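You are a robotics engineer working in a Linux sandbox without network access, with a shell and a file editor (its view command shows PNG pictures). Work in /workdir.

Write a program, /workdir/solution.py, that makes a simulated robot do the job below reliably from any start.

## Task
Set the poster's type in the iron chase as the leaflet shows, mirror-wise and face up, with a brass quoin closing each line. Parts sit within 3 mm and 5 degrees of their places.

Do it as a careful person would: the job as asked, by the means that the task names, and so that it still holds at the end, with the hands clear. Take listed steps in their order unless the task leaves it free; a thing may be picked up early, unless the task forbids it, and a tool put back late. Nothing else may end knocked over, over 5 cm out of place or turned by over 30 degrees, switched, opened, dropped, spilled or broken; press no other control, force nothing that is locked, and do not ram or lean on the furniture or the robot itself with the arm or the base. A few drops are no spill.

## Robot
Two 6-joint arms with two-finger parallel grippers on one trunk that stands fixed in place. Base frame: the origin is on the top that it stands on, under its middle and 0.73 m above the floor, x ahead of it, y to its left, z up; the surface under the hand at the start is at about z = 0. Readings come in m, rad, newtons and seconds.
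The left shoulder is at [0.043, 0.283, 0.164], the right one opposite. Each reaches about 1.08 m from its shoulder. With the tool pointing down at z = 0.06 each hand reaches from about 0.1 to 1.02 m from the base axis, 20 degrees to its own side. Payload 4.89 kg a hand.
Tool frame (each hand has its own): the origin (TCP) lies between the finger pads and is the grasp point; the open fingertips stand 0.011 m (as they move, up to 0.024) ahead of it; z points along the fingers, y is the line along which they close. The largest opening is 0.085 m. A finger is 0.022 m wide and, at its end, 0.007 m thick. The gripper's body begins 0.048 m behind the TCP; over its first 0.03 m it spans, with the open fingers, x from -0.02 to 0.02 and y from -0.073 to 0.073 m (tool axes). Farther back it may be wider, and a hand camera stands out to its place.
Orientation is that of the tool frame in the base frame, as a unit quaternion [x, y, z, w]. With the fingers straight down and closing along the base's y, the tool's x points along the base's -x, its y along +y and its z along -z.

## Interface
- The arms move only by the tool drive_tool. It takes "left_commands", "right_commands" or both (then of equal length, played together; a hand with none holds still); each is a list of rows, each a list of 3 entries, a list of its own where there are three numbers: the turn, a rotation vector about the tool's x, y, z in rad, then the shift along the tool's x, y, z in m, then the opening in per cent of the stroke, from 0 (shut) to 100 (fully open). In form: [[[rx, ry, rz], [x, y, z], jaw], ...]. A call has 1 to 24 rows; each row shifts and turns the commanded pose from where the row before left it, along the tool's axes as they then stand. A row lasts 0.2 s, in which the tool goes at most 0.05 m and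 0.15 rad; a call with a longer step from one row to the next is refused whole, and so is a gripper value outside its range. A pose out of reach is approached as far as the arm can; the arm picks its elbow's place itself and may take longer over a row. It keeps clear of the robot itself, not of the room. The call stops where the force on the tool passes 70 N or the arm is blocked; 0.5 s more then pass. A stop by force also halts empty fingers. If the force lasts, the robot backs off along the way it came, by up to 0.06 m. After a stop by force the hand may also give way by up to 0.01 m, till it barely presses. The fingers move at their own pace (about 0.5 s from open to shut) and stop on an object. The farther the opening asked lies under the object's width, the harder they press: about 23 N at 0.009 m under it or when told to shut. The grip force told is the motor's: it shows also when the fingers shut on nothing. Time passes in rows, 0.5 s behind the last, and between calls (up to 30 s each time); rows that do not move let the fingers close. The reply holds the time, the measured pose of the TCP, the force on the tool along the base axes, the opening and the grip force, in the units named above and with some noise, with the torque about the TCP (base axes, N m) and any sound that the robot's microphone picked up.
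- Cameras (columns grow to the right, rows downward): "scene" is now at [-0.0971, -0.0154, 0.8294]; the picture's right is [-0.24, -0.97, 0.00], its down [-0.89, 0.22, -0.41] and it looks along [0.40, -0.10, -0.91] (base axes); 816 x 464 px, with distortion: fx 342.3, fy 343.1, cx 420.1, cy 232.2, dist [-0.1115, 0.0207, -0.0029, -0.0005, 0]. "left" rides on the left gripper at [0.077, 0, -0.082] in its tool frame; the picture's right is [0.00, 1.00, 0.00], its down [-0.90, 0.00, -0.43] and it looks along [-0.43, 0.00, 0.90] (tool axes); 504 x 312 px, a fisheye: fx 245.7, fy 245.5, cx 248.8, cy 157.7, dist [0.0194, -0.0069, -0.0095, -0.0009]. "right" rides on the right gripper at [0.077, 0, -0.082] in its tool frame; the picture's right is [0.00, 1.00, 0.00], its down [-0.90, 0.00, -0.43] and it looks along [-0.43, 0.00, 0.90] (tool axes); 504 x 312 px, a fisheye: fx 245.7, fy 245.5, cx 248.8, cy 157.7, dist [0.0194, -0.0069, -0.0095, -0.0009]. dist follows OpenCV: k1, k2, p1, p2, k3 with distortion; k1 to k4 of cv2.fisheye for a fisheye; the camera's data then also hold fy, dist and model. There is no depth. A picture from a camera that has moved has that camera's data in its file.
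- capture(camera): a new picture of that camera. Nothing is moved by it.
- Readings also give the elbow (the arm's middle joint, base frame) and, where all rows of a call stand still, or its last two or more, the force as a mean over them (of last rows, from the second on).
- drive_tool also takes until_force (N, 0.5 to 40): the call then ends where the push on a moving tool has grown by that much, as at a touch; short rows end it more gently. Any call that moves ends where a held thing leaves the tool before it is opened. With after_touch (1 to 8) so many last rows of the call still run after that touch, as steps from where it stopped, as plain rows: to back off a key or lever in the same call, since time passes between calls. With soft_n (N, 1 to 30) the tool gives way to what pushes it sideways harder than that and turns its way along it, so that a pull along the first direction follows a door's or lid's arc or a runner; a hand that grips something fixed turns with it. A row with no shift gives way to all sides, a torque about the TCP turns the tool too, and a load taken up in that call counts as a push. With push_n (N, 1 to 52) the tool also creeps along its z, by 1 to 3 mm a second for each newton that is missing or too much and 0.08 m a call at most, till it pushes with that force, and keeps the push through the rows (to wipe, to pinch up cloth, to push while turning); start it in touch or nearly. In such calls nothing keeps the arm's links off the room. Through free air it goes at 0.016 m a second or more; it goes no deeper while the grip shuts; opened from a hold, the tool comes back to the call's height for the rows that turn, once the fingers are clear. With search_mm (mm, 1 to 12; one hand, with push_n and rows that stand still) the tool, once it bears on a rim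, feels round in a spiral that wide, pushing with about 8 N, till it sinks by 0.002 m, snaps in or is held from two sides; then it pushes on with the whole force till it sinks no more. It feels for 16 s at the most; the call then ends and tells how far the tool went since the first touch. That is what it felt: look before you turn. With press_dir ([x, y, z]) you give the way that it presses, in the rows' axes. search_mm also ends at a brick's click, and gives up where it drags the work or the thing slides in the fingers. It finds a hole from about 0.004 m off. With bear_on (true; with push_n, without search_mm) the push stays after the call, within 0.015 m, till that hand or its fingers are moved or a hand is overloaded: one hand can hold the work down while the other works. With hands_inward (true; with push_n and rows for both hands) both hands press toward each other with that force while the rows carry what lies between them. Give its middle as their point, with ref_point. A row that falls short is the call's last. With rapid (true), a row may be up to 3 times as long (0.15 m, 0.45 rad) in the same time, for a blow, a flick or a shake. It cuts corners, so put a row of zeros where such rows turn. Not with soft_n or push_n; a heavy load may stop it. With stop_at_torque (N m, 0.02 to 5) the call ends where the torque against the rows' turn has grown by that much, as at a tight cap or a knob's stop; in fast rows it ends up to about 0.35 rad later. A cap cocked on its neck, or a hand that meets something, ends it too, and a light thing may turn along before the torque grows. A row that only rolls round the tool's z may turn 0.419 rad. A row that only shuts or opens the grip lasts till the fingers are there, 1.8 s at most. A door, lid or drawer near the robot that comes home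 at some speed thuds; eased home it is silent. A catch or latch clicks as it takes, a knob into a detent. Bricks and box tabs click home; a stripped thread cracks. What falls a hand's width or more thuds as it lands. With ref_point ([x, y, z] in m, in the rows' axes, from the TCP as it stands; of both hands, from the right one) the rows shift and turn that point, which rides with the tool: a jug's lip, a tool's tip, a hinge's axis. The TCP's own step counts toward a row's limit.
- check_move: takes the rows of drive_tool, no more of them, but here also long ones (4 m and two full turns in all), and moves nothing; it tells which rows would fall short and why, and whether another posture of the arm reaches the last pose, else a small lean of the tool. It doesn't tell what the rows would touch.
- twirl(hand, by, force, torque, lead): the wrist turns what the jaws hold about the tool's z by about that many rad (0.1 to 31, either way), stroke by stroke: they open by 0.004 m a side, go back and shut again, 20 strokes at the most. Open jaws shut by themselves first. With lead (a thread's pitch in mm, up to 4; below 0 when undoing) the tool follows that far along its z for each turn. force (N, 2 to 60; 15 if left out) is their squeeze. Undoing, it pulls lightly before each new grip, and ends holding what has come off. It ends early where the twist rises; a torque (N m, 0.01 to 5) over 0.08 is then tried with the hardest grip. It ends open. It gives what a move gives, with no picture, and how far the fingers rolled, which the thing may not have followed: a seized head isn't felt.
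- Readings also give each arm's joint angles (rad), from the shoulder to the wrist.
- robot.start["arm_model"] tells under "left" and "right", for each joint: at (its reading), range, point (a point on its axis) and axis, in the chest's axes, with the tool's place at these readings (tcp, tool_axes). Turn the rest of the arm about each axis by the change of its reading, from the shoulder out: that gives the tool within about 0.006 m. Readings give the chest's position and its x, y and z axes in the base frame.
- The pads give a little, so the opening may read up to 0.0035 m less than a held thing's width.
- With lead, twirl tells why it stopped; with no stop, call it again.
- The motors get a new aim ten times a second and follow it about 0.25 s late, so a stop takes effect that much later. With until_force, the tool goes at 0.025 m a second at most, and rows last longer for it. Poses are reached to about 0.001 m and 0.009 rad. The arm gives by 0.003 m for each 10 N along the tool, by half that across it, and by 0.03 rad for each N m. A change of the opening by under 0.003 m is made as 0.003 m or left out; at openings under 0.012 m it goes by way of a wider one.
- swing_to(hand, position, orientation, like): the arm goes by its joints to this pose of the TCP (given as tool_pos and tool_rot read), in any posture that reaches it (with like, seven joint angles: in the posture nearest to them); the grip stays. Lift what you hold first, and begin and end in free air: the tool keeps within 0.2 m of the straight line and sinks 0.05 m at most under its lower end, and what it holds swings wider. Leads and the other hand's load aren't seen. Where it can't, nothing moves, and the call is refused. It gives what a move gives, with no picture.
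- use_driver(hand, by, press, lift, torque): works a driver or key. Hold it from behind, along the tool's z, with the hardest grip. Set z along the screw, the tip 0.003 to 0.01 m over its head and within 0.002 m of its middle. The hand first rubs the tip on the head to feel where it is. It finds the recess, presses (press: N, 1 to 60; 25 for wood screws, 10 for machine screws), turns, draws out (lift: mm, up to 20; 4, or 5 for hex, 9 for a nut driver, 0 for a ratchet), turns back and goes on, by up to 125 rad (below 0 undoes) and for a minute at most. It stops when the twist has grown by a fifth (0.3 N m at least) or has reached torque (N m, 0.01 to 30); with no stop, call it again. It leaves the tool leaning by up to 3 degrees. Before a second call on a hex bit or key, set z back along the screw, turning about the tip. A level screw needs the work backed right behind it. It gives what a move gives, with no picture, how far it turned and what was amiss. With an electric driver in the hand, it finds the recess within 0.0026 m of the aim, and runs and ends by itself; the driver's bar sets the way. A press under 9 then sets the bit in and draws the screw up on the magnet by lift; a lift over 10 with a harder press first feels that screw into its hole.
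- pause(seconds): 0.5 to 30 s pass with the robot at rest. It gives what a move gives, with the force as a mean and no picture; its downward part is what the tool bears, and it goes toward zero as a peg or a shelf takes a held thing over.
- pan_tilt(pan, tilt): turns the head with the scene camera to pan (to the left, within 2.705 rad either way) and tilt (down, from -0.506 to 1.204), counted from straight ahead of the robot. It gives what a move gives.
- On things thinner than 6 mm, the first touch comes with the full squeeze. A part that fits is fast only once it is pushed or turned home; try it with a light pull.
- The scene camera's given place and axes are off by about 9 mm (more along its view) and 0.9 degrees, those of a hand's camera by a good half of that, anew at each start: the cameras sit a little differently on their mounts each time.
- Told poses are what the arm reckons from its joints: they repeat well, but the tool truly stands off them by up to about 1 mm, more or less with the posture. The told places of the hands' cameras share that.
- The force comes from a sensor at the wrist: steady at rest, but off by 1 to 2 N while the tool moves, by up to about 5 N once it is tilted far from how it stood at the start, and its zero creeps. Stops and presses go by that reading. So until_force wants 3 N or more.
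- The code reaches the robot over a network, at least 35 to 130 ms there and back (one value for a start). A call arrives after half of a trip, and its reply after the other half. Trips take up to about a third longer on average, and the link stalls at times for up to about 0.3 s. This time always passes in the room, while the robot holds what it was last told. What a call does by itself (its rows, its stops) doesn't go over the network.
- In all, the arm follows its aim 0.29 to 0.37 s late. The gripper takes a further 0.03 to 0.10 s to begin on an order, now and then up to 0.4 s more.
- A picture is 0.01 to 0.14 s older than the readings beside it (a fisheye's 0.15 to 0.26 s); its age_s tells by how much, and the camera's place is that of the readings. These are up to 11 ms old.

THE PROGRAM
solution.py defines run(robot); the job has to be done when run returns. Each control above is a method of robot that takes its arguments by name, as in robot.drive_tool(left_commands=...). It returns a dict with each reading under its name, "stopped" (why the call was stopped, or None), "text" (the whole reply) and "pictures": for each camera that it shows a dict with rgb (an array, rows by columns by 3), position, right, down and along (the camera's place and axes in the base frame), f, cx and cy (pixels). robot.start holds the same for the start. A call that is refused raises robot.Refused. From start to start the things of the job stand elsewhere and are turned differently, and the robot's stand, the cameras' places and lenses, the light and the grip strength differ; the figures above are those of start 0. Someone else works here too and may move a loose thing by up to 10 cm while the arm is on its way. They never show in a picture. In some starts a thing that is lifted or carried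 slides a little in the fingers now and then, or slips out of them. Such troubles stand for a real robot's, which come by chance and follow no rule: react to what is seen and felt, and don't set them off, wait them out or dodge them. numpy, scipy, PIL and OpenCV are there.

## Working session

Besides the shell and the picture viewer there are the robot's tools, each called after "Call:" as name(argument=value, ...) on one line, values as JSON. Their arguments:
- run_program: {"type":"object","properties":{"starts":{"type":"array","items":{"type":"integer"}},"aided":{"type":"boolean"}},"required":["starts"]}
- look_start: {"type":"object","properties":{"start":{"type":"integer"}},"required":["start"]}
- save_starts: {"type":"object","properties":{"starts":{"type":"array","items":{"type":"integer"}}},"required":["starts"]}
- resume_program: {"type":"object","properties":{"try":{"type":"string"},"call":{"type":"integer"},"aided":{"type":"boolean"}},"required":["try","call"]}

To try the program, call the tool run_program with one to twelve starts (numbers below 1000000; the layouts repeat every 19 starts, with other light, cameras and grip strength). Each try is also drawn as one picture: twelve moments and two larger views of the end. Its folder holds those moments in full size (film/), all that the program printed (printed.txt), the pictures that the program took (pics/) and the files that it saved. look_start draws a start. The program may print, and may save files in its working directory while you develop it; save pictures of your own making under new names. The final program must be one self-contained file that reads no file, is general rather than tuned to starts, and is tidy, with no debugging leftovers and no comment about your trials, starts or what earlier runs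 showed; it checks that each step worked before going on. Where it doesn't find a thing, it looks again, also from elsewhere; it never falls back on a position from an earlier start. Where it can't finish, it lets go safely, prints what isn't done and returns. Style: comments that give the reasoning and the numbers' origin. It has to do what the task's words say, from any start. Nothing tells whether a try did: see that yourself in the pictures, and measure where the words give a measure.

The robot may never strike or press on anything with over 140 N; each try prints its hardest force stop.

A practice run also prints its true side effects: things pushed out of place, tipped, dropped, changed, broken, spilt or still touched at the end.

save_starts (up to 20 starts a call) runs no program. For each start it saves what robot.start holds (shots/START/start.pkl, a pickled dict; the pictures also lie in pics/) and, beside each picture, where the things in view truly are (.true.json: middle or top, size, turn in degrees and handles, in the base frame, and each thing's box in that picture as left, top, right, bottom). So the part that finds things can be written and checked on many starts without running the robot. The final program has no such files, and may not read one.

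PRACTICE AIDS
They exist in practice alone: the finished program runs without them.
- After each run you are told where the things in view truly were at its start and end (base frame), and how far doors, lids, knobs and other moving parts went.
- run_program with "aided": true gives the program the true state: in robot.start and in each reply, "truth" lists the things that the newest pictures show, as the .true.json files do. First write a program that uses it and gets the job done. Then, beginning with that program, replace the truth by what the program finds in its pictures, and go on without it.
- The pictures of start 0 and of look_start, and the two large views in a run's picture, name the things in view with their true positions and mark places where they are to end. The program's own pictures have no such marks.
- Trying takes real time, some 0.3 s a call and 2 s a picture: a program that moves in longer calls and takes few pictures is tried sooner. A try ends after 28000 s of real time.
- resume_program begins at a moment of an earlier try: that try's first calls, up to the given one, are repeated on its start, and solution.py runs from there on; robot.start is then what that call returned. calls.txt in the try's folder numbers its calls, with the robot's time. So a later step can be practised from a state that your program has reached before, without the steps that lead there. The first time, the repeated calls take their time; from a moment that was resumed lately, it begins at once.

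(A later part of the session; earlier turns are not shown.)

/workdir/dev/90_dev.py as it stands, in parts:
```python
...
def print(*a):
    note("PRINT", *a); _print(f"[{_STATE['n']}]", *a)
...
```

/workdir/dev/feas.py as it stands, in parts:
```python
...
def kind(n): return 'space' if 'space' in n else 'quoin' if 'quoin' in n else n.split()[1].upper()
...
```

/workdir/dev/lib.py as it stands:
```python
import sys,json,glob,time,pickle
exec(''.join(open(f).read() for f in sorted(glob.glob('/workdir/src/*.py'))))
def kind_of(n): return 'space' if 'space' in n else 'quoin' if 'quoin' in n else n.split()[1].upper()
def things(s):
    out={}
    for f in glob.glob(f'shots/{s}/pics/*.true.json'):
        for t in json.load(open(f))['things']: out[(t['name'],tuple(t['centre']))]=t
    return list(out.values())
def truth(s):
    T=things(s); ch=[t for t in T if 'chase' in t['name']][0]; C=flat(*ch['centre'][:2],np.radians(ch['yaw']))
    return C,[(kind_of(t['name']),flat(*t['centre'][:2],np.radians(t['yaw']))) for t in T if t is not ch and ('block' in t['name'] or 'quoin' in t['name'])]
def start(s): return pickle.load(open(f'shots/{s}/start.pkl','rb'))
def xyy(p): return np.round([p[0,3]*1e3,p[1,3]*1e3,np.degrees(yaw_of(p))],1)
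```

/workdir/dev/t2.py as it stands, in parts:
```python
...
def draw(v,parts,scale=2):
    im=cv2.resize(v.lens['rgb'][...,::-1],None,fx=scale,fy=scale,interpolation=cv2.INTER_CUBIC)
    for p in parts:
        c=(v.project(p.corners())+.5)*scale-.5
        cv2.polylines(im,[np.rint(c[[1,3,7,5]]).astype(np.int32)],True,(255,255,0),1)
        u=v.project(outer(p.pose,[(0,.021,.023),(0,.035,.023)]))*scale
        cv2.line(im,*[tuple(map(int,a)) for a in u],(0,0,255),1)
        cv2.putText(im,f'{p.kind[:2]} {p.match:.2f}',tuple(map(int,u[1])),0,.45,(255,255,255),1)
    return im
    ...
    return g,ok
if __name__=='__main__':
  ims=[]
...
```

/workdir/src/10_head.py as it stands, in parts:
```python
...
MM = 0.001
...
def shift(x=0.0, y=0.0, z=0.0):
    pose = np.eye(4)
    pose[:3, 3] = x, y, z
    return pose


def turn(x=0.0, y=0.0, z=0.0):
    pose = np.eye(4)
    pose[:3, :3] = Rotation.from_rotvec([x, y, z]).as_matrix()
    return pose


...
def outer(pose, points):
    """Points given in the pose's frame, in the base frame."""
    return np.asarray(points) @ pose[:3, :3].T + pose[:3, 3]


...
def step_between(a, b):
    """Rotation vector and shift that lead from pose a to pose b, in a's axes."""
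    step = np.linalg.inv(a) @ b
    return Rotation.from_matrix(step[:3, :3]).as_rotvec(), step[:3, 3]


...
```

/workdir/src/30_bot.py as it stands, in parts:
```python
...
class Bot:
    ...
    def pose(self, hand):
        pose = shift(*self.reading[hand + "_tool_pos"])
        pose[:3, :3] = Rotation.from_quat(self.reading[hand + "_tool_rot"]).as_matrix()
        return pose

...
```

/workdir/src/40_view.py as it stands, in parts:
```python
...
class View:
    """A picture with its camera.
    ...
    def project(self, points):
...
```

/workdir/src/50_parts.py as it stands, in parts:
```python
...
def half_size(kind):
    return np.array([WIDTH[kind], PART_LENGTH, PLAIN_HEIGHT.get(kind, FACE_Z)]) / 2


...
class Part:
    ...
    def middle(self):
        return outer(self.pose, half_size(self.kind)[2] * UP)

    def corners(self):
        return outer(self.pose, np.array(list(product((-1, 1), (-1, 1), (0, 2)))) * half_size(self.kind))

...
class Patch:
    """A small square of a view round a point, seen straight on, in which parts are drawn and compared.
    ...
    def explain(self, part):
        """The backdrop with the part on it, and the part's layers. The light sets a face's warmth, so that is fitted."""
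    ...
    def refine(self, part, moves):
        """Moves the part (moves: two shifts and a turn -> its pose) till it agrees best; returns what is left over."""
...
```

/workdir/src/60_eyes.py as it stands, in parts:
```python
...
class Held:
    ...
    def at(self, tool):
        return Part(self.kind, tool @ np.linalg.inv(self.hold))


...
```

```bash
cd /workdir; ls runs/010_start10 | head -20; head -75 runs/010_start10/notes.txt | cut -c1-330
```

```text
calls.txt
film
film.png
log.pkl
notes.txt
pics
printed.txt
solution.py
[28 33s 21r] calibrated left [  4.6  -1.9 -10.3  -0.1   2.   -3.3] (350.9 12.4 -95.3) 0.2 5
[52 66s 39r] calibrated right [ 1.6  3.1 -0.5 -6.3 -0.4  6.7] (351.1 12.8 -95.2) 0.12 5
[58 75s 45r] seen ((quoin 500.2 -112.6 76.1 0.96 1.03 0.34) (R 183.3 69.8 -177.7 0.97 9.31 0.5) (O 503.8 -205.4 72.1 0.98 1.83 0.47))
[58 75s 48r] seen ((L 496.8 101.6 -143.1 0.99 4.81 0.46) (E 183.5 -215.9 -108.5 0.96 3.1 0.44) (O 505 -204.8 73.7 0.97 1.47 0.44) (quoin 500.6 -111 77.4 0.98 1.03 0.32) (quoin 448.8 195.6 151.9 0.98 1.08 0.32) (T 190.6 -39.3 -12.8 0.98 14.29 0.43))
[58 75s 51r] seen ((O 504.5 -205.7 72.8 0.98 2.76 0.48) (L 497.6 100 -143.1 0.99 18.98 0.48) (I 596.4 276.4 86.7 0.92 1.33 0.47) (quoin 501.2 -112.5 77.1 1 1.01 0.33) (quoin 450.4 194.3 151.2 0.99 1.05 0.33) (D 380.3 -229.4 -139.1 0.97 1.74 0.47))
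[59 75s 54r] search [ 0.37 -0.43  0.  ] 0.3 0.247 0.84
[65 90s 61r] seen ((O 504.2 -204.6 72.6 0.98 1.62 0.46) (D 379.3 -229.3 -137.8 0.98 3.42 0.46) (D 388 -308.9 -105.4 0.97 2.32 0.47) (R 326.8 -368.5 -57.5 0.97 9.05 0.5) (A 358.8 -438.3 -95.3 0.93 8.58 0.46) (quoin 500.7 -111.5 79.7 0.93 1 0.32))
[65 90s 61r] search [0.49 0.37 0.  ] 0.3 0.245 0.84
[71 99s 67r] seen ((L 498.7 101.4 -143.8 0.98 1.13 0.49) (quoin 451.1 196.9 151.2 0.99 1.03 0.32) (I 598.7 276.1 82.8 0.99 33.93 0.48) (A 492.9 381.2 151.2 0.9 5.43 0.48))
[71 99s 67r] search [0.2  0.33 0.  ] 0.3 0.239 0.83
[75 104s 72r] seen ((E 340.8 303.5 34.2 0.98 8.06 0.46) (R 184.2 70.3 -178.2 0.97 6.13 0.49) (U 197.2 338.2 168.5 0.94 4.39 0.49))
[75 104s 72r] search [0.37 0.23 0.  ] 0.3 0.215 0.81
[79 111s 78r] seen ((U 196.5 338.5 169 0.98 4.04 0.49) (L 497.6 101.3 -143.3 0.99 9.16 0.48) (A 492.9 381.6 150.4 0.99 13.04 0.47) (quoin 450.3 196.7 151 0.99 1.14 0.34) (space 369.5 233.4 165.7 0.98 1.71 0.71) (I 598.7 276.7 82.6 0.99 18.66 0.47) (E 340 303.9 37.2 0.95 4.88 0.48))
[79 111s 78r] ===== R
[79 111s 78r] option R (183.3 69.8 -177.7) left 1.3 True 0 -1
[83 118s 82r] seen ((T 189.8 -38.9 -12.1 0.97 8.26 0.44) (R 183.3 70.5 -178 0.97 11.4 0.48))
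[83 118s 82r] option R (183.3 70.5 -178) left 0.6 True 0 -1
[92 130s 91r] in hand [0.7 0.  2. ] [-0.  -1.9  0. ] 0.94
[92 130s 91r] chase (-1.1 -0.3 -0.2) 0.91
[94 133s 92r]   feel [-4.  -2.5 15. ] False [-4.2 -2.  15.6] [0.1 0.  0.2]
[95 134s 93r]   feel [-4.  -2.5  9. ] False [-4.3 -1.9  9.1] [ 0.2 -0.1 -0.1]
[96 136s 94r]   feel [-4.   4.   9.1] True [-4.1 -0.1 10.3] [0.7 0.2 0.2]
[97 138s 96r]   feel [-4.  -0.4  5. ] False [-4.1  0.4  4.4] [-0.1 -0.1  0.1]
[98 141s 98r]   feel [ 5.  -0.4  5. ] True [1.8 0.3 4.1] [-0.2  0.6 -0.3]
[99 143s 99r]   feel [ 1.8 -0.4 -3. ] True [ 1.8 -0.   0.5] [-0.1  0.1  0.4]
[103 146s 101r] chase (-0.2 0.2 -0.1) 0.97
[103 146s 101r] in place R (1.8 -0.3 0.2) 0.92
[103 146s 101r] ===== O
[103 146s 102r] option O (504.2 -204.6 72.6) left 1.3 True 3.14 -1
[107 150s 104r] seen ((O 504.1 -205.5 71.8 0.95 1.98 0.48) (D 379.5 -229.5 -137.7 0.96 2.44 0.5))
[107 150s 105r] option O (504.1 -205.5 71.8) left 1.1 True 3.14 -1
[116 161s 112r] in hand [ 5.9  0.  -0.5] [-0. -7. -0.] 0.85
[116 161s 112r] chase (1.8 -0.3 0.1) 0.89
[118 164s 114r] PRINT Trying again: the O has left the fingers.
[122 168s 117r] search [0.36 0.2  0.  ] 0.33 0.039 0.84
[127 177s 124r] seen ((L 497.8 100.5 -143.5 0.98 8.72 0.48) (A 492.3 380.5 150.2 0.98 13.38 0.45) (quoin 450.2 196 151.3 1 1.18 0.34) (I 598.4 276.2 82.9 0.98 11.03 0.46) (space 369.7 232.7 -13.9 0.99 1 0.7) (T 190.2 -40 -13.2 0.98 5.82 0.44) (E 340.3 302.8 34.7 0.98 8.89 0.46))
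[127 177s 124r] search [ 0.34 -0.18  0.  ] 0.33 0.039 0.84
[133 186s 130r] seen ((A 359.3 -439.4 -95.5 0.89 1.92 0.45) (D 387.9 -309.2 -107 0.99 4.24 0.46) (quoin 500.7 -113.2 77.1 0.99 1.05 0.34) (D 379.9 -229.6 -138.2 0.96 2.24 0.47) (E 182.7 -216.4 -109.8 0.98 9.06 0.48))
[133 186s 130r] search [0.49 0.13 0.  ] 0.33 0.039 0.67
[137 193s 136r] seen ((I 597.5 276 82.9 0.98 6.05 0.47) (quoin 450.6 195.2 151 0.99 1.01 0.32) (L 497.8 100.4 -141.8 0.96 6.49 0.49) (T 190.5 -39.7 -13.9 0.97 1 0.44))
[137 193s 136r] search [0.21 0.31 0.  ] 0.33 0.039 0.56
[141 199s 143r] seen ((A 492.8 380.7 150.4 0.98 6.54 0.46) (quoin 443.4 189 82.4 0.63 1.21 0.26) (U 196.8 337.5 168.3 0.98 11.73 0.5))
[141 199s 143r] search [0.44 0.19 0.01] 0.17 0.039 0.55
[145 206s 148r] seen ((I 598.4 276.8 83 0.97 10.63 0.48) (quoin 450.8 196.3 151.2 0.99 15.16 0.33))
[145 206s 148r] search [ 0.48 -0.29  0.  ] 0.33 0.039 0.55
[151 216s 155r] seen ((E 182.2 -216.8 -110.3 0.96 2.46 0.47) (D 379.5 -229.4 -137.9 0.98 4.55 0.46) (D 387.8 -309 -106.1 0.96 1.77 0.48))
[151 216s 155r] search [ 0.11 -0.06  0.  ] 0.33 0.039 0.55
[155 222s 160r] seen ((T 190.1 -38.8 -12.1 0.99 18.18 0.42))
[155 222s 160r] search [ 0.3  -0.39  0.  ] 0.33 0.039 0.47
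[159 229s 166r] seen ((D 379.9 -229.1 -138 0.98 3.72 0.44) (A 359.1 -438.1 -95.6 0.96 7.38 0.44) (E 182.6 -216.8 -110.3 0.98 4.97 0.47) (R 327.2 -368.4 -57.7 0.97 10.06 0.5))
[159 229s 166r] search [0.29 0.14 0.  ] 0.33 0.039 0.45
[165 238s 173r] seen ((L 498 101.1 -143.3 0.99 6.64 0.47) (A 493.5 382.2 151.6 0.96 3.17 0.45) (E 340.8 303.7 35 0.99 12.55 0.44) (space 369.6 233 -13.8 0.99 1 0.68) (quoin 501.2 -110.9 77.1 0.97 1.08 0.32))
[165 238s 173r] search [ 0.41 -0.12  0.  ] 0.33 0.039 0.45
[169 245s 178r] seen ((quoin 501.6 -112.6 77.3 1 1.01 0.33) (D 380.1 -229.1 -138.4 0.99 5.28 0.46) (T 190.2 -39 -12.3 0.98 8.89 0.46))
[169 245s 178r] search [ 0.26 -0.1   0.  ] 0.33 0.039 0.45
[173 250s 185r] seen ((R 326.9 -368 -57.7 0.98 3.01 0.47) (D 388.3 -308.8 -106.4 0.98 3.57 0.45) (D 379.8 -229.5 -138.9 0.97 2.24 0.45) (E 182.9 -216.1 -109.6 0.98 7.8 0.47) (T 190.3 -39.1 -12.7 0.99 26.68 0.44) (A 358.8 -438.2 -96.6 0.96 3.6 0.45))
[173 250s 185r] search [0.45 0.01 0.  ] 0.33 0.039 0.42
[177 256s 190r] seen ((L 498 100.8 -143.2 0.99 10.98 0.48) (space 370 232.9 166.5 0.99 1 0.69) (E 340.4 304.3 36.6 0.98 3.76 0.45) (quoin 501.7 -111.9 77.1 1 1.01 0.33))
[177 256s 190r] search [0.26 0.03 0.  ] 0.33 0.039 0.41
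[181 261s 196r] seen ((L 498.5 101 -142.7 0.98 2.3 0.47) (U 196.9 338.5 168.5 0.98 6 0.48) (D 380.2 -229.4 -138 0.98 1.27 0.44) (T 190.4 -39.1 -12.3 0.99 26.04 0.44))
[181 261s 196r] search [ 0.02 -0.    0.  ] 0.33 0.039 0.36
[181 261s 196r] search [0.39 0.15 0.  ] 0.33 0.039 0.35
[185 268s 202r] seen ((U 197 338 168.4 0.97 3.69 0.48) (quoin 501.3 -111.3 76.8 0.98 1.06 0.33) (L 498 100.7 -142.9 0.99 11.13 0.48) (I 599 276.6 82.9 0.97 4.49 0.47) (space 370 232.5 -13.7 0.99 1 0.7) (quoin 450.7 195.7 151.2 1 1.48 0.33) (E 340.6 303.3 35.8 0.98 9.08 0.46))
[185 268s 202r] search [0.53 0.05 0.  ] 0.33 0.039 0.3
[189 274s 208r] seen ((space 370.5 232.4 -13.5 0.99 1 0.71) (quoin 450.9 195.2 150.9 0.99 1.06 0.33) (E 340.1 303.1 35.4 0.96 2.65 0.46) (L 498.1 100.8 -142.5 0.97 1.63 0.49))
[189 274s 208r] search [ 0.33 -0.13  0.  ] 0.33 0.039 0.3
[193 280s 214r] seen ((A 358.7 -438 -95.9 0.96 4.08 0.45) (D 388 -308.9 -106 0.98 3.77 0.45) (R 326.9 -368.1 -58.1 0.98 8.03 0.48) (D 379.7 -229.6 -138.3 0.99 4.86 0.46) (T 190.3 -39.4 -12.3 0.99 15.9 0.45) (space 369.5 232.9 166.4 0.99 1.01 0.68))
[193 280s 214r] search [0.1  0.41 0.  ] 0.33 0.039 0.29
[193 280s 214r] search [ 0.54 -0.07  0.  ] 0.33 0.039 0.28
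[197 287s 219r] seen ((quoin 450.6 195.1 151.4 0.97 1.07 0.33) (L 497.8 100.8 -143.1 0.99 14.05 0.48) (quoin 501.7 -112.6 77.3 0.99 1.01 0.31) (space 370.1 232.9 -13.3 0.99 1 0.69))
[197 287s 219r] search [0.45 0.08 0.  ] 0.33 0.039 0.28
[201 291s 224r] seen ((I 598.3 277.2 82.9 0.98 2.3 0.47) (quoin 501.4 -111.3 77.3 0.99 1.03 0.33) (space 370.1 232.7 -13.5 0.99 1.01 0.7) (L 497.9 100.7 -142.3 0.97 8.64 0.48) (quoin 450.6 195.5 151.4 1 1.04 0.32) (E 340.3 303.5 35.8 0.98 6.06 0.46) (U 196.4 338.5 169.2 0.97 2.63 0.48))
[201 291s 224r] search [0.54 0.21 0.  ] 0.33 0.039 0.28
[205 297s 229r] seen ((space 370.8 233.4 166.3 0.98 1.02 0.75) (L 498.3 101.3 -143.5 0.99 1.05 0.49) (quoin 451.1 196 151.6 0.99 1.19 0.3) (I 598.4 276.5 82.7 0.99 26.32 0.48) (E 340.5 303.3 34.6 0.98 6.91 0.47) (U 196.6 338.5 170.3 0.96 1.76 0.46))
[205 297s 229r] search [ 0.09 -0.39  0.  ] 0.33 0.039 0.27
```

```bash
cd /workdir; grep -n "STOPPED\|SOUND\|PRINT" runs/010_start10/notes.txt | cut -c1-250 | head -40; ls runs/010_start10/pics | grep png | head -30 | tr '\n' ' '; sed -n 105,125p runs/010_start10/calls.txt | cut -c1-200
```

```text
34:[118 164s 114r] PRINT Trying again: the O has left the fingers.
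269:[648 1129s 810r] PRINT Trying again: no O is to be found.
459:[1075 1927s 1436r] PRINT Trying again: the left arm was stopped on its way: the arm fell short.
684:[1583 2805s 2080r] PRINT Trying again: the right arm was stopped on its way: the arm fell short.
815:[1873 3338s 2510r] PRINT Trying again: the left arm was stopped on its way: the arm fell short.
1024:[2337 4201s 3206r] PRINT Trying again: the right arm was stopped on its way: the arm fell short.
1264:[2867 5156s 3936r] PRINT Trying again: no O is to be found.
1369:[3089 5565s 4264r] PRINT Trying again: the right arm was stopped on its way: the arm fell short.
1587:[3568 6435s 4970r] PRINT Trying again: the left arm was stopped on its way: the arm fell short.
1830:[4115 7442s 5759r] PRINT Trying again: no O is to be found.
1831:[4117 7445s 5760r] PRINT Giving up: the O could not be set.
1832:[4123 7451s 5762r] PRINT 1 of 16 parts are set.
000_left.png 000_right.png 000_scene.png 009_scene.png 014_left.png 019_left.png 023_left.png 028_left.png 033_left.png 043_right.png 048_right.png 052_right.png 057_right.png 061_right.png 069_left.png 070_scene.png 077_right.png 084_left.png 089_left.png 094_left.png 099_left.png 1007_left.png 1011_left.png 1017_left.png 1021_left.png 1025_left.png 1029_left.png 1033_left.png 1037_left.png 1041_left.png 105 148.9 s drive_tool
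106 150.0 s pause
107 150.1 s capture
108 151.1 s check_move
109 152.0 s drive_tool
110 154.6 s drive_tool
111 156.1 s drive_tool
112 157.4 s drive_tool
113 157.6 s check_move
114 160.1 s drive_tool
115 161.2 s pause
116 161.3 s capture
117 162.5 s drive_tool
118 164.2 s drive_tool
119 165.3 s drive_tool
120 166.7 s drive_tool
121 167.8 s drive_tool
122 167.9 s capture
123 168.1 s check_move
124 173.6 s drive_tool
125 176.2 s drive_tool
```

```bash
cd /workdir; cat > dev/log.py <<'EOF'
exec(open('/workdir/dev/lib.py').read())
def note(*a): print(*a)
def load(run): return pickle.load(open(glob.glob(f'/workdir/runs/{run}*/log.pkl')[0],'rb'))
def entry(L,n): return min(L,key=lambda e:abs(e['n']-n))
def bgr(e): return cv2.imdecode(e['png'],1)
def view_of(e): return View(dict(e['lens'],rgb=bgr(e)[...,::-1]),e['mount'],e['screens'])
def parts(l): return [Part(*a) for a in l]
def draw(v,ps,scale=2,im=None,colour=(255,255,0)):
    if im is None: im=cv2.resize(v.lens['rgb'][...,::-1],None,fx=scale,fy=scale,interpolation=cv2.INTER_CUBIC)
    for p in ps:
        c=np.rint((v.project(p.corners())+.5)*scale-.5).astype(np.int32)
        cv2.polylines(im,[c[[1,3,7,5]]],True,colour,1)
        for k in (0,2,4,6): cv2.line(im,tuple(map(int,c[k])),tuple(map(int,c[k+1])),colour,1)
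        u=v.project(outer(p.pose,[(0,.021,.023),(0,.035,.023)]))*scale
        cv2.line(im,*[tuple(map(int,a)) for a in u],(0,0,255),1)
        cv2.putText(im,f'{p.kind[:2]} {p.match:.2f}',tuple(map(int,u[1])),0,.45,(255,255,255),1)
    return im
def sheet(ims,cols,out='/workdir/v/d.png'):
    h=max(i.shape[0] for i in ims); w=max(i.shape[1] for i in ims)
    ims=[cv2.copyMakeBorder(i,0,h-i.shape[0],0,w-i.shape[1],0) for i in ims]
    while len(ims)%cols: ims.append(0*ims[0])
    cv2.imwrite(out,np.vstack([np.hstack(ims[i:i+cols]) for i in range(0,len(ims),cols)]))
if __name__=='__main__' and sys.argv[0].endswith('log.py'):
    L=load(sys.argv[1]); ims=[]; sc=float(sys.argv[2])
    for n in sys.argv[3:]:
        e=entry(L,int(n)); v=view_of(e); ps=[]
        if e['held']: ps=[Part(e['held']['kind'],e['tool'][e['held']['hand']]@np.linalg.inv(e['held']['hold']))]
        im=draw(v,ps,sc); cv2.putText(im,str(e['n']),(5,15),0,.5,(255,255,255),1); ims.append(im)
    sheet(ims,2 if sc>1.2 else 3)
EOF
python3 - <<'EOF'
exec(open('/workdir/dev/log.py').read())
L=load('010'); pickle.dump(L[:60],open('/workdir/runs/010_start10/log.pkl','wb'))
for n in (92,107,116,122,177):
    e=entry(L,n)
    print(n,[ (t['name'],t['centre'],t['yaw'],t.get('tilt')) for t in e['truth'] if 'letter o' in t['name'] or 'letter r' in t['name']])
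    if e['held']:
        P=e['tool']['left']@np.linalg.inv(e['held']['hold']); print('  nominal',outer(P,(0,0,.0115)),xyy(P))
EOF
python3 dev/log.py 010 1.6 92 107 116 177; rm -f runs/010_start10/pics/[0-9][0-9][0-9][0-9]_*
```

```text
92 [('letter r type block', [0.327, -0.368, 0.012], -58.0, 0), ('letter o type block', [0.505, -0.205, 0.012], -108.0, 0), ('letter r type block', [0.377, -0.072, 0.065], -95.0, 8)]
  nominal [ 0.37649495 -0.07325921  0.06479373] [378.  -73.4 -95.4]
107 [('letter r type block', [0.327, -0.368, 0.012], -58.0, 0), ('letter o type block', [0.505, -0.205, 0.012], -108.0, 0), ('letter r type block', [0.376, -0.077, 0.02], -95.0, 0)]
116 [('letter r type block', [0.327, -0.368, 0.012], -58.0, 0), ('letter o type block', [0.381, -0.044, 0.054], -93.0, 7), ('letter r type block', [0.376, -0.077, 0.02], -95.0, 0)]
  nominal [ 0.37933667 -0.04459464  0.06408536] [380.8 -44.7 -95.3]
122 [('letter r type block', [0.327, -0.368, 0.012], -58.0, 0), ('letter o type block', [0.38, -0.047, 0.025], -93.0, 16), ('letter r type block', [0.376, -0.077, 0.02], -95.0, 0)]
177 [('letter r type block', [0.327, -0.368, 0.012], -58.0, 0), ('letter o type block', [0.38, -0.047, 0.025], -93.0, 16), ('letter r type block', [0.376, -0.077, 0.02], -95.0, 0)]
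```

View /workdir/v/d.png

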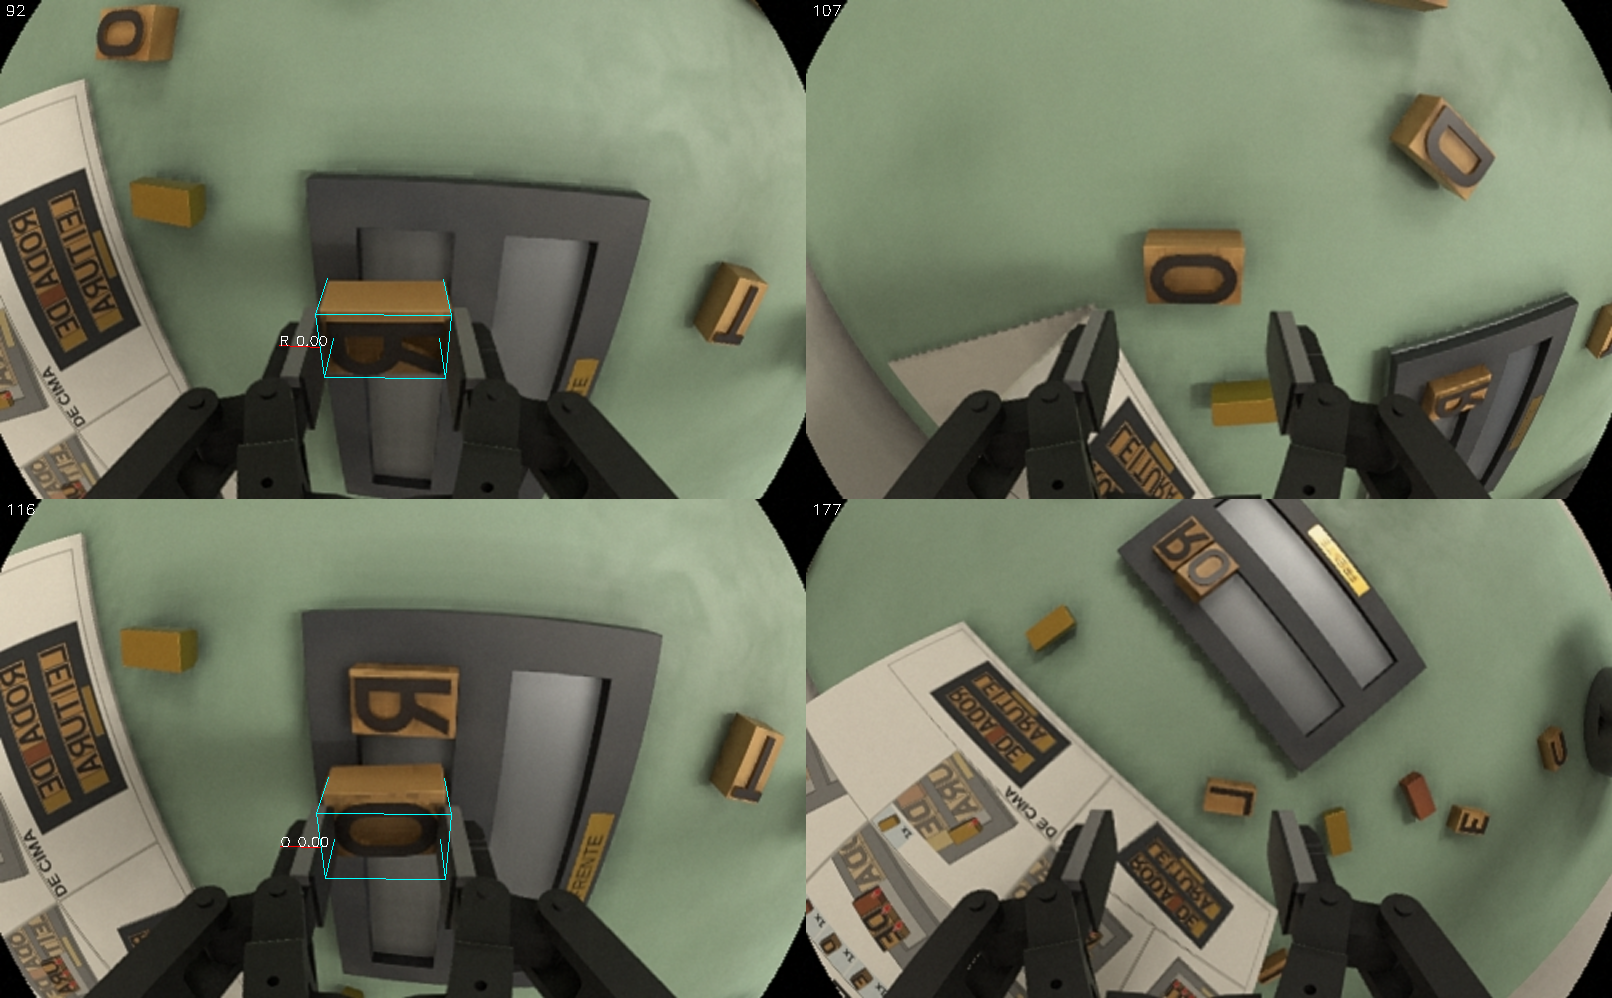

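```bash
cd /workdir; cat > dev/t3.py <<'EOF'
exec(open('/workdir/dev/log.py').read())
L=load('010')
for n in (92,116):
    e=entry(L,n); v=view_of(e); H=Held(**e['held']); part=H.at(e['tool']['left']); pose=part.pose; h=half_size(part.kind)[2]
    patch=Patch(v,part.middle(),1*MM,0.04,parts(e['set']),e['chase'])
    for z0 in (0,-5,-10,-15):
        for x0 in (-4,4):
            m=patch.refine(part,lambda x,z,p: pose@shift(x+x0*MM,0,z+h+z0*MM)@turn(y=p)@shift(z=-h))
            r,o=step_between(pose@shift(z=h),part.pose@shift(z=h)); print(n,x0,z0,np.round(o*1e3,1),np.round(np.degrees(r[1]),1),round(part.match,3),round(m/1e3))
    im=np.hstack([patch.warmth,patch.explain(part)[0]]); cv2.imwrite(f'v/h{n}.png',cv2.resize(np.clip(im*2,0,255),None,fx=5,fy=5,interpolation=0))
sheet([cv2.imread(f'v/h{n}.png') for n in (92,116)],1)
EOF
python3 dev/t3.py; python3 -c "
exec(open('dev/lib.py').read())
for t in things(10): print(t['name'],t['size'])"
```

```text
92 -4 0 [ 0.1 -0.   1.6] -3.9 0.943 147
92 4 0 [ 1.2 -0.   3.3] -2.1 0.93 179
92 -4 -5 [-0.9  0.  -0.2] -3.6 0.952 127
92 4 -5 [11.7 -0.  -1.1] -12.3 0.327 1843
92 -4 -10 [-1.7 -0.  -1.4] -4.7 0.954 121
92 4 -10 [13.2  0.  -6.5] -25.0 0.664 1190
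92 -4 -15 [-0.9 -0.  -0.8] -6.7 0.942 147
92 4 -15 [12.  -0.  -8.5] -23.0 0.672 1159
116 -4 0 [ 4.  -0.  -1.6] -8.1 0.867 458
116 4 0 [ 4.8 -0.  -0. ] -5.5 0.847 504
116 -4 -5 [ 2.2 -0.  -5.1] -7.9 0.895 388
116 4 -5 [ 2.4 -0.  -5.1] -3.3 0.885 409
116 -4 -10 [ 0.9 -0.  -7.7] -8.2 0.909 355
116 4 -10 [ 1.2 -0.  -7.5] -3.6 0.903 366
116 -4 -15 [ -0.2  -0.  -10.2] -5.7 0.915 338
116 4 -15 [ 1.8 -0.  -7.9] -6.2 0.881 413
iron chase [0.246, 0.152, 0.018]
letter r type block [0.027, 0.042, 0.023]
letter o type block [0.028, 0.042, 0.023]
letter d type block [0.026, 0.042, 0.023]
letter a type block [0.029, 0.042, 0.023]
blank space block [0.02, 0.042, 0.019]
letter d type block [0.026, 0.042, 0.023]
letter e type block [0.024, 0.042, 0.023]
brass quoin [0.02, 0.042, 0.02]
letter l type block [0.025, 0.042, 0.023]
letter e type block [0.024, 0.042, 0.023]
letter i type block [0.018, 0.042, 0.023]
letter t type block [0.028, 0.042, 0.023]
letter u type block [0.03, 0.042, 0.023]
letter r type block [0.027, 0.042, 0.023]
letter a type block [0.029, 0.042, 0.023][ WARN:0@0.599] global loadsave.cpp:1063 imwrite_ Unsupported depth image for selected encoder is fallbacked to CV_8U.
```

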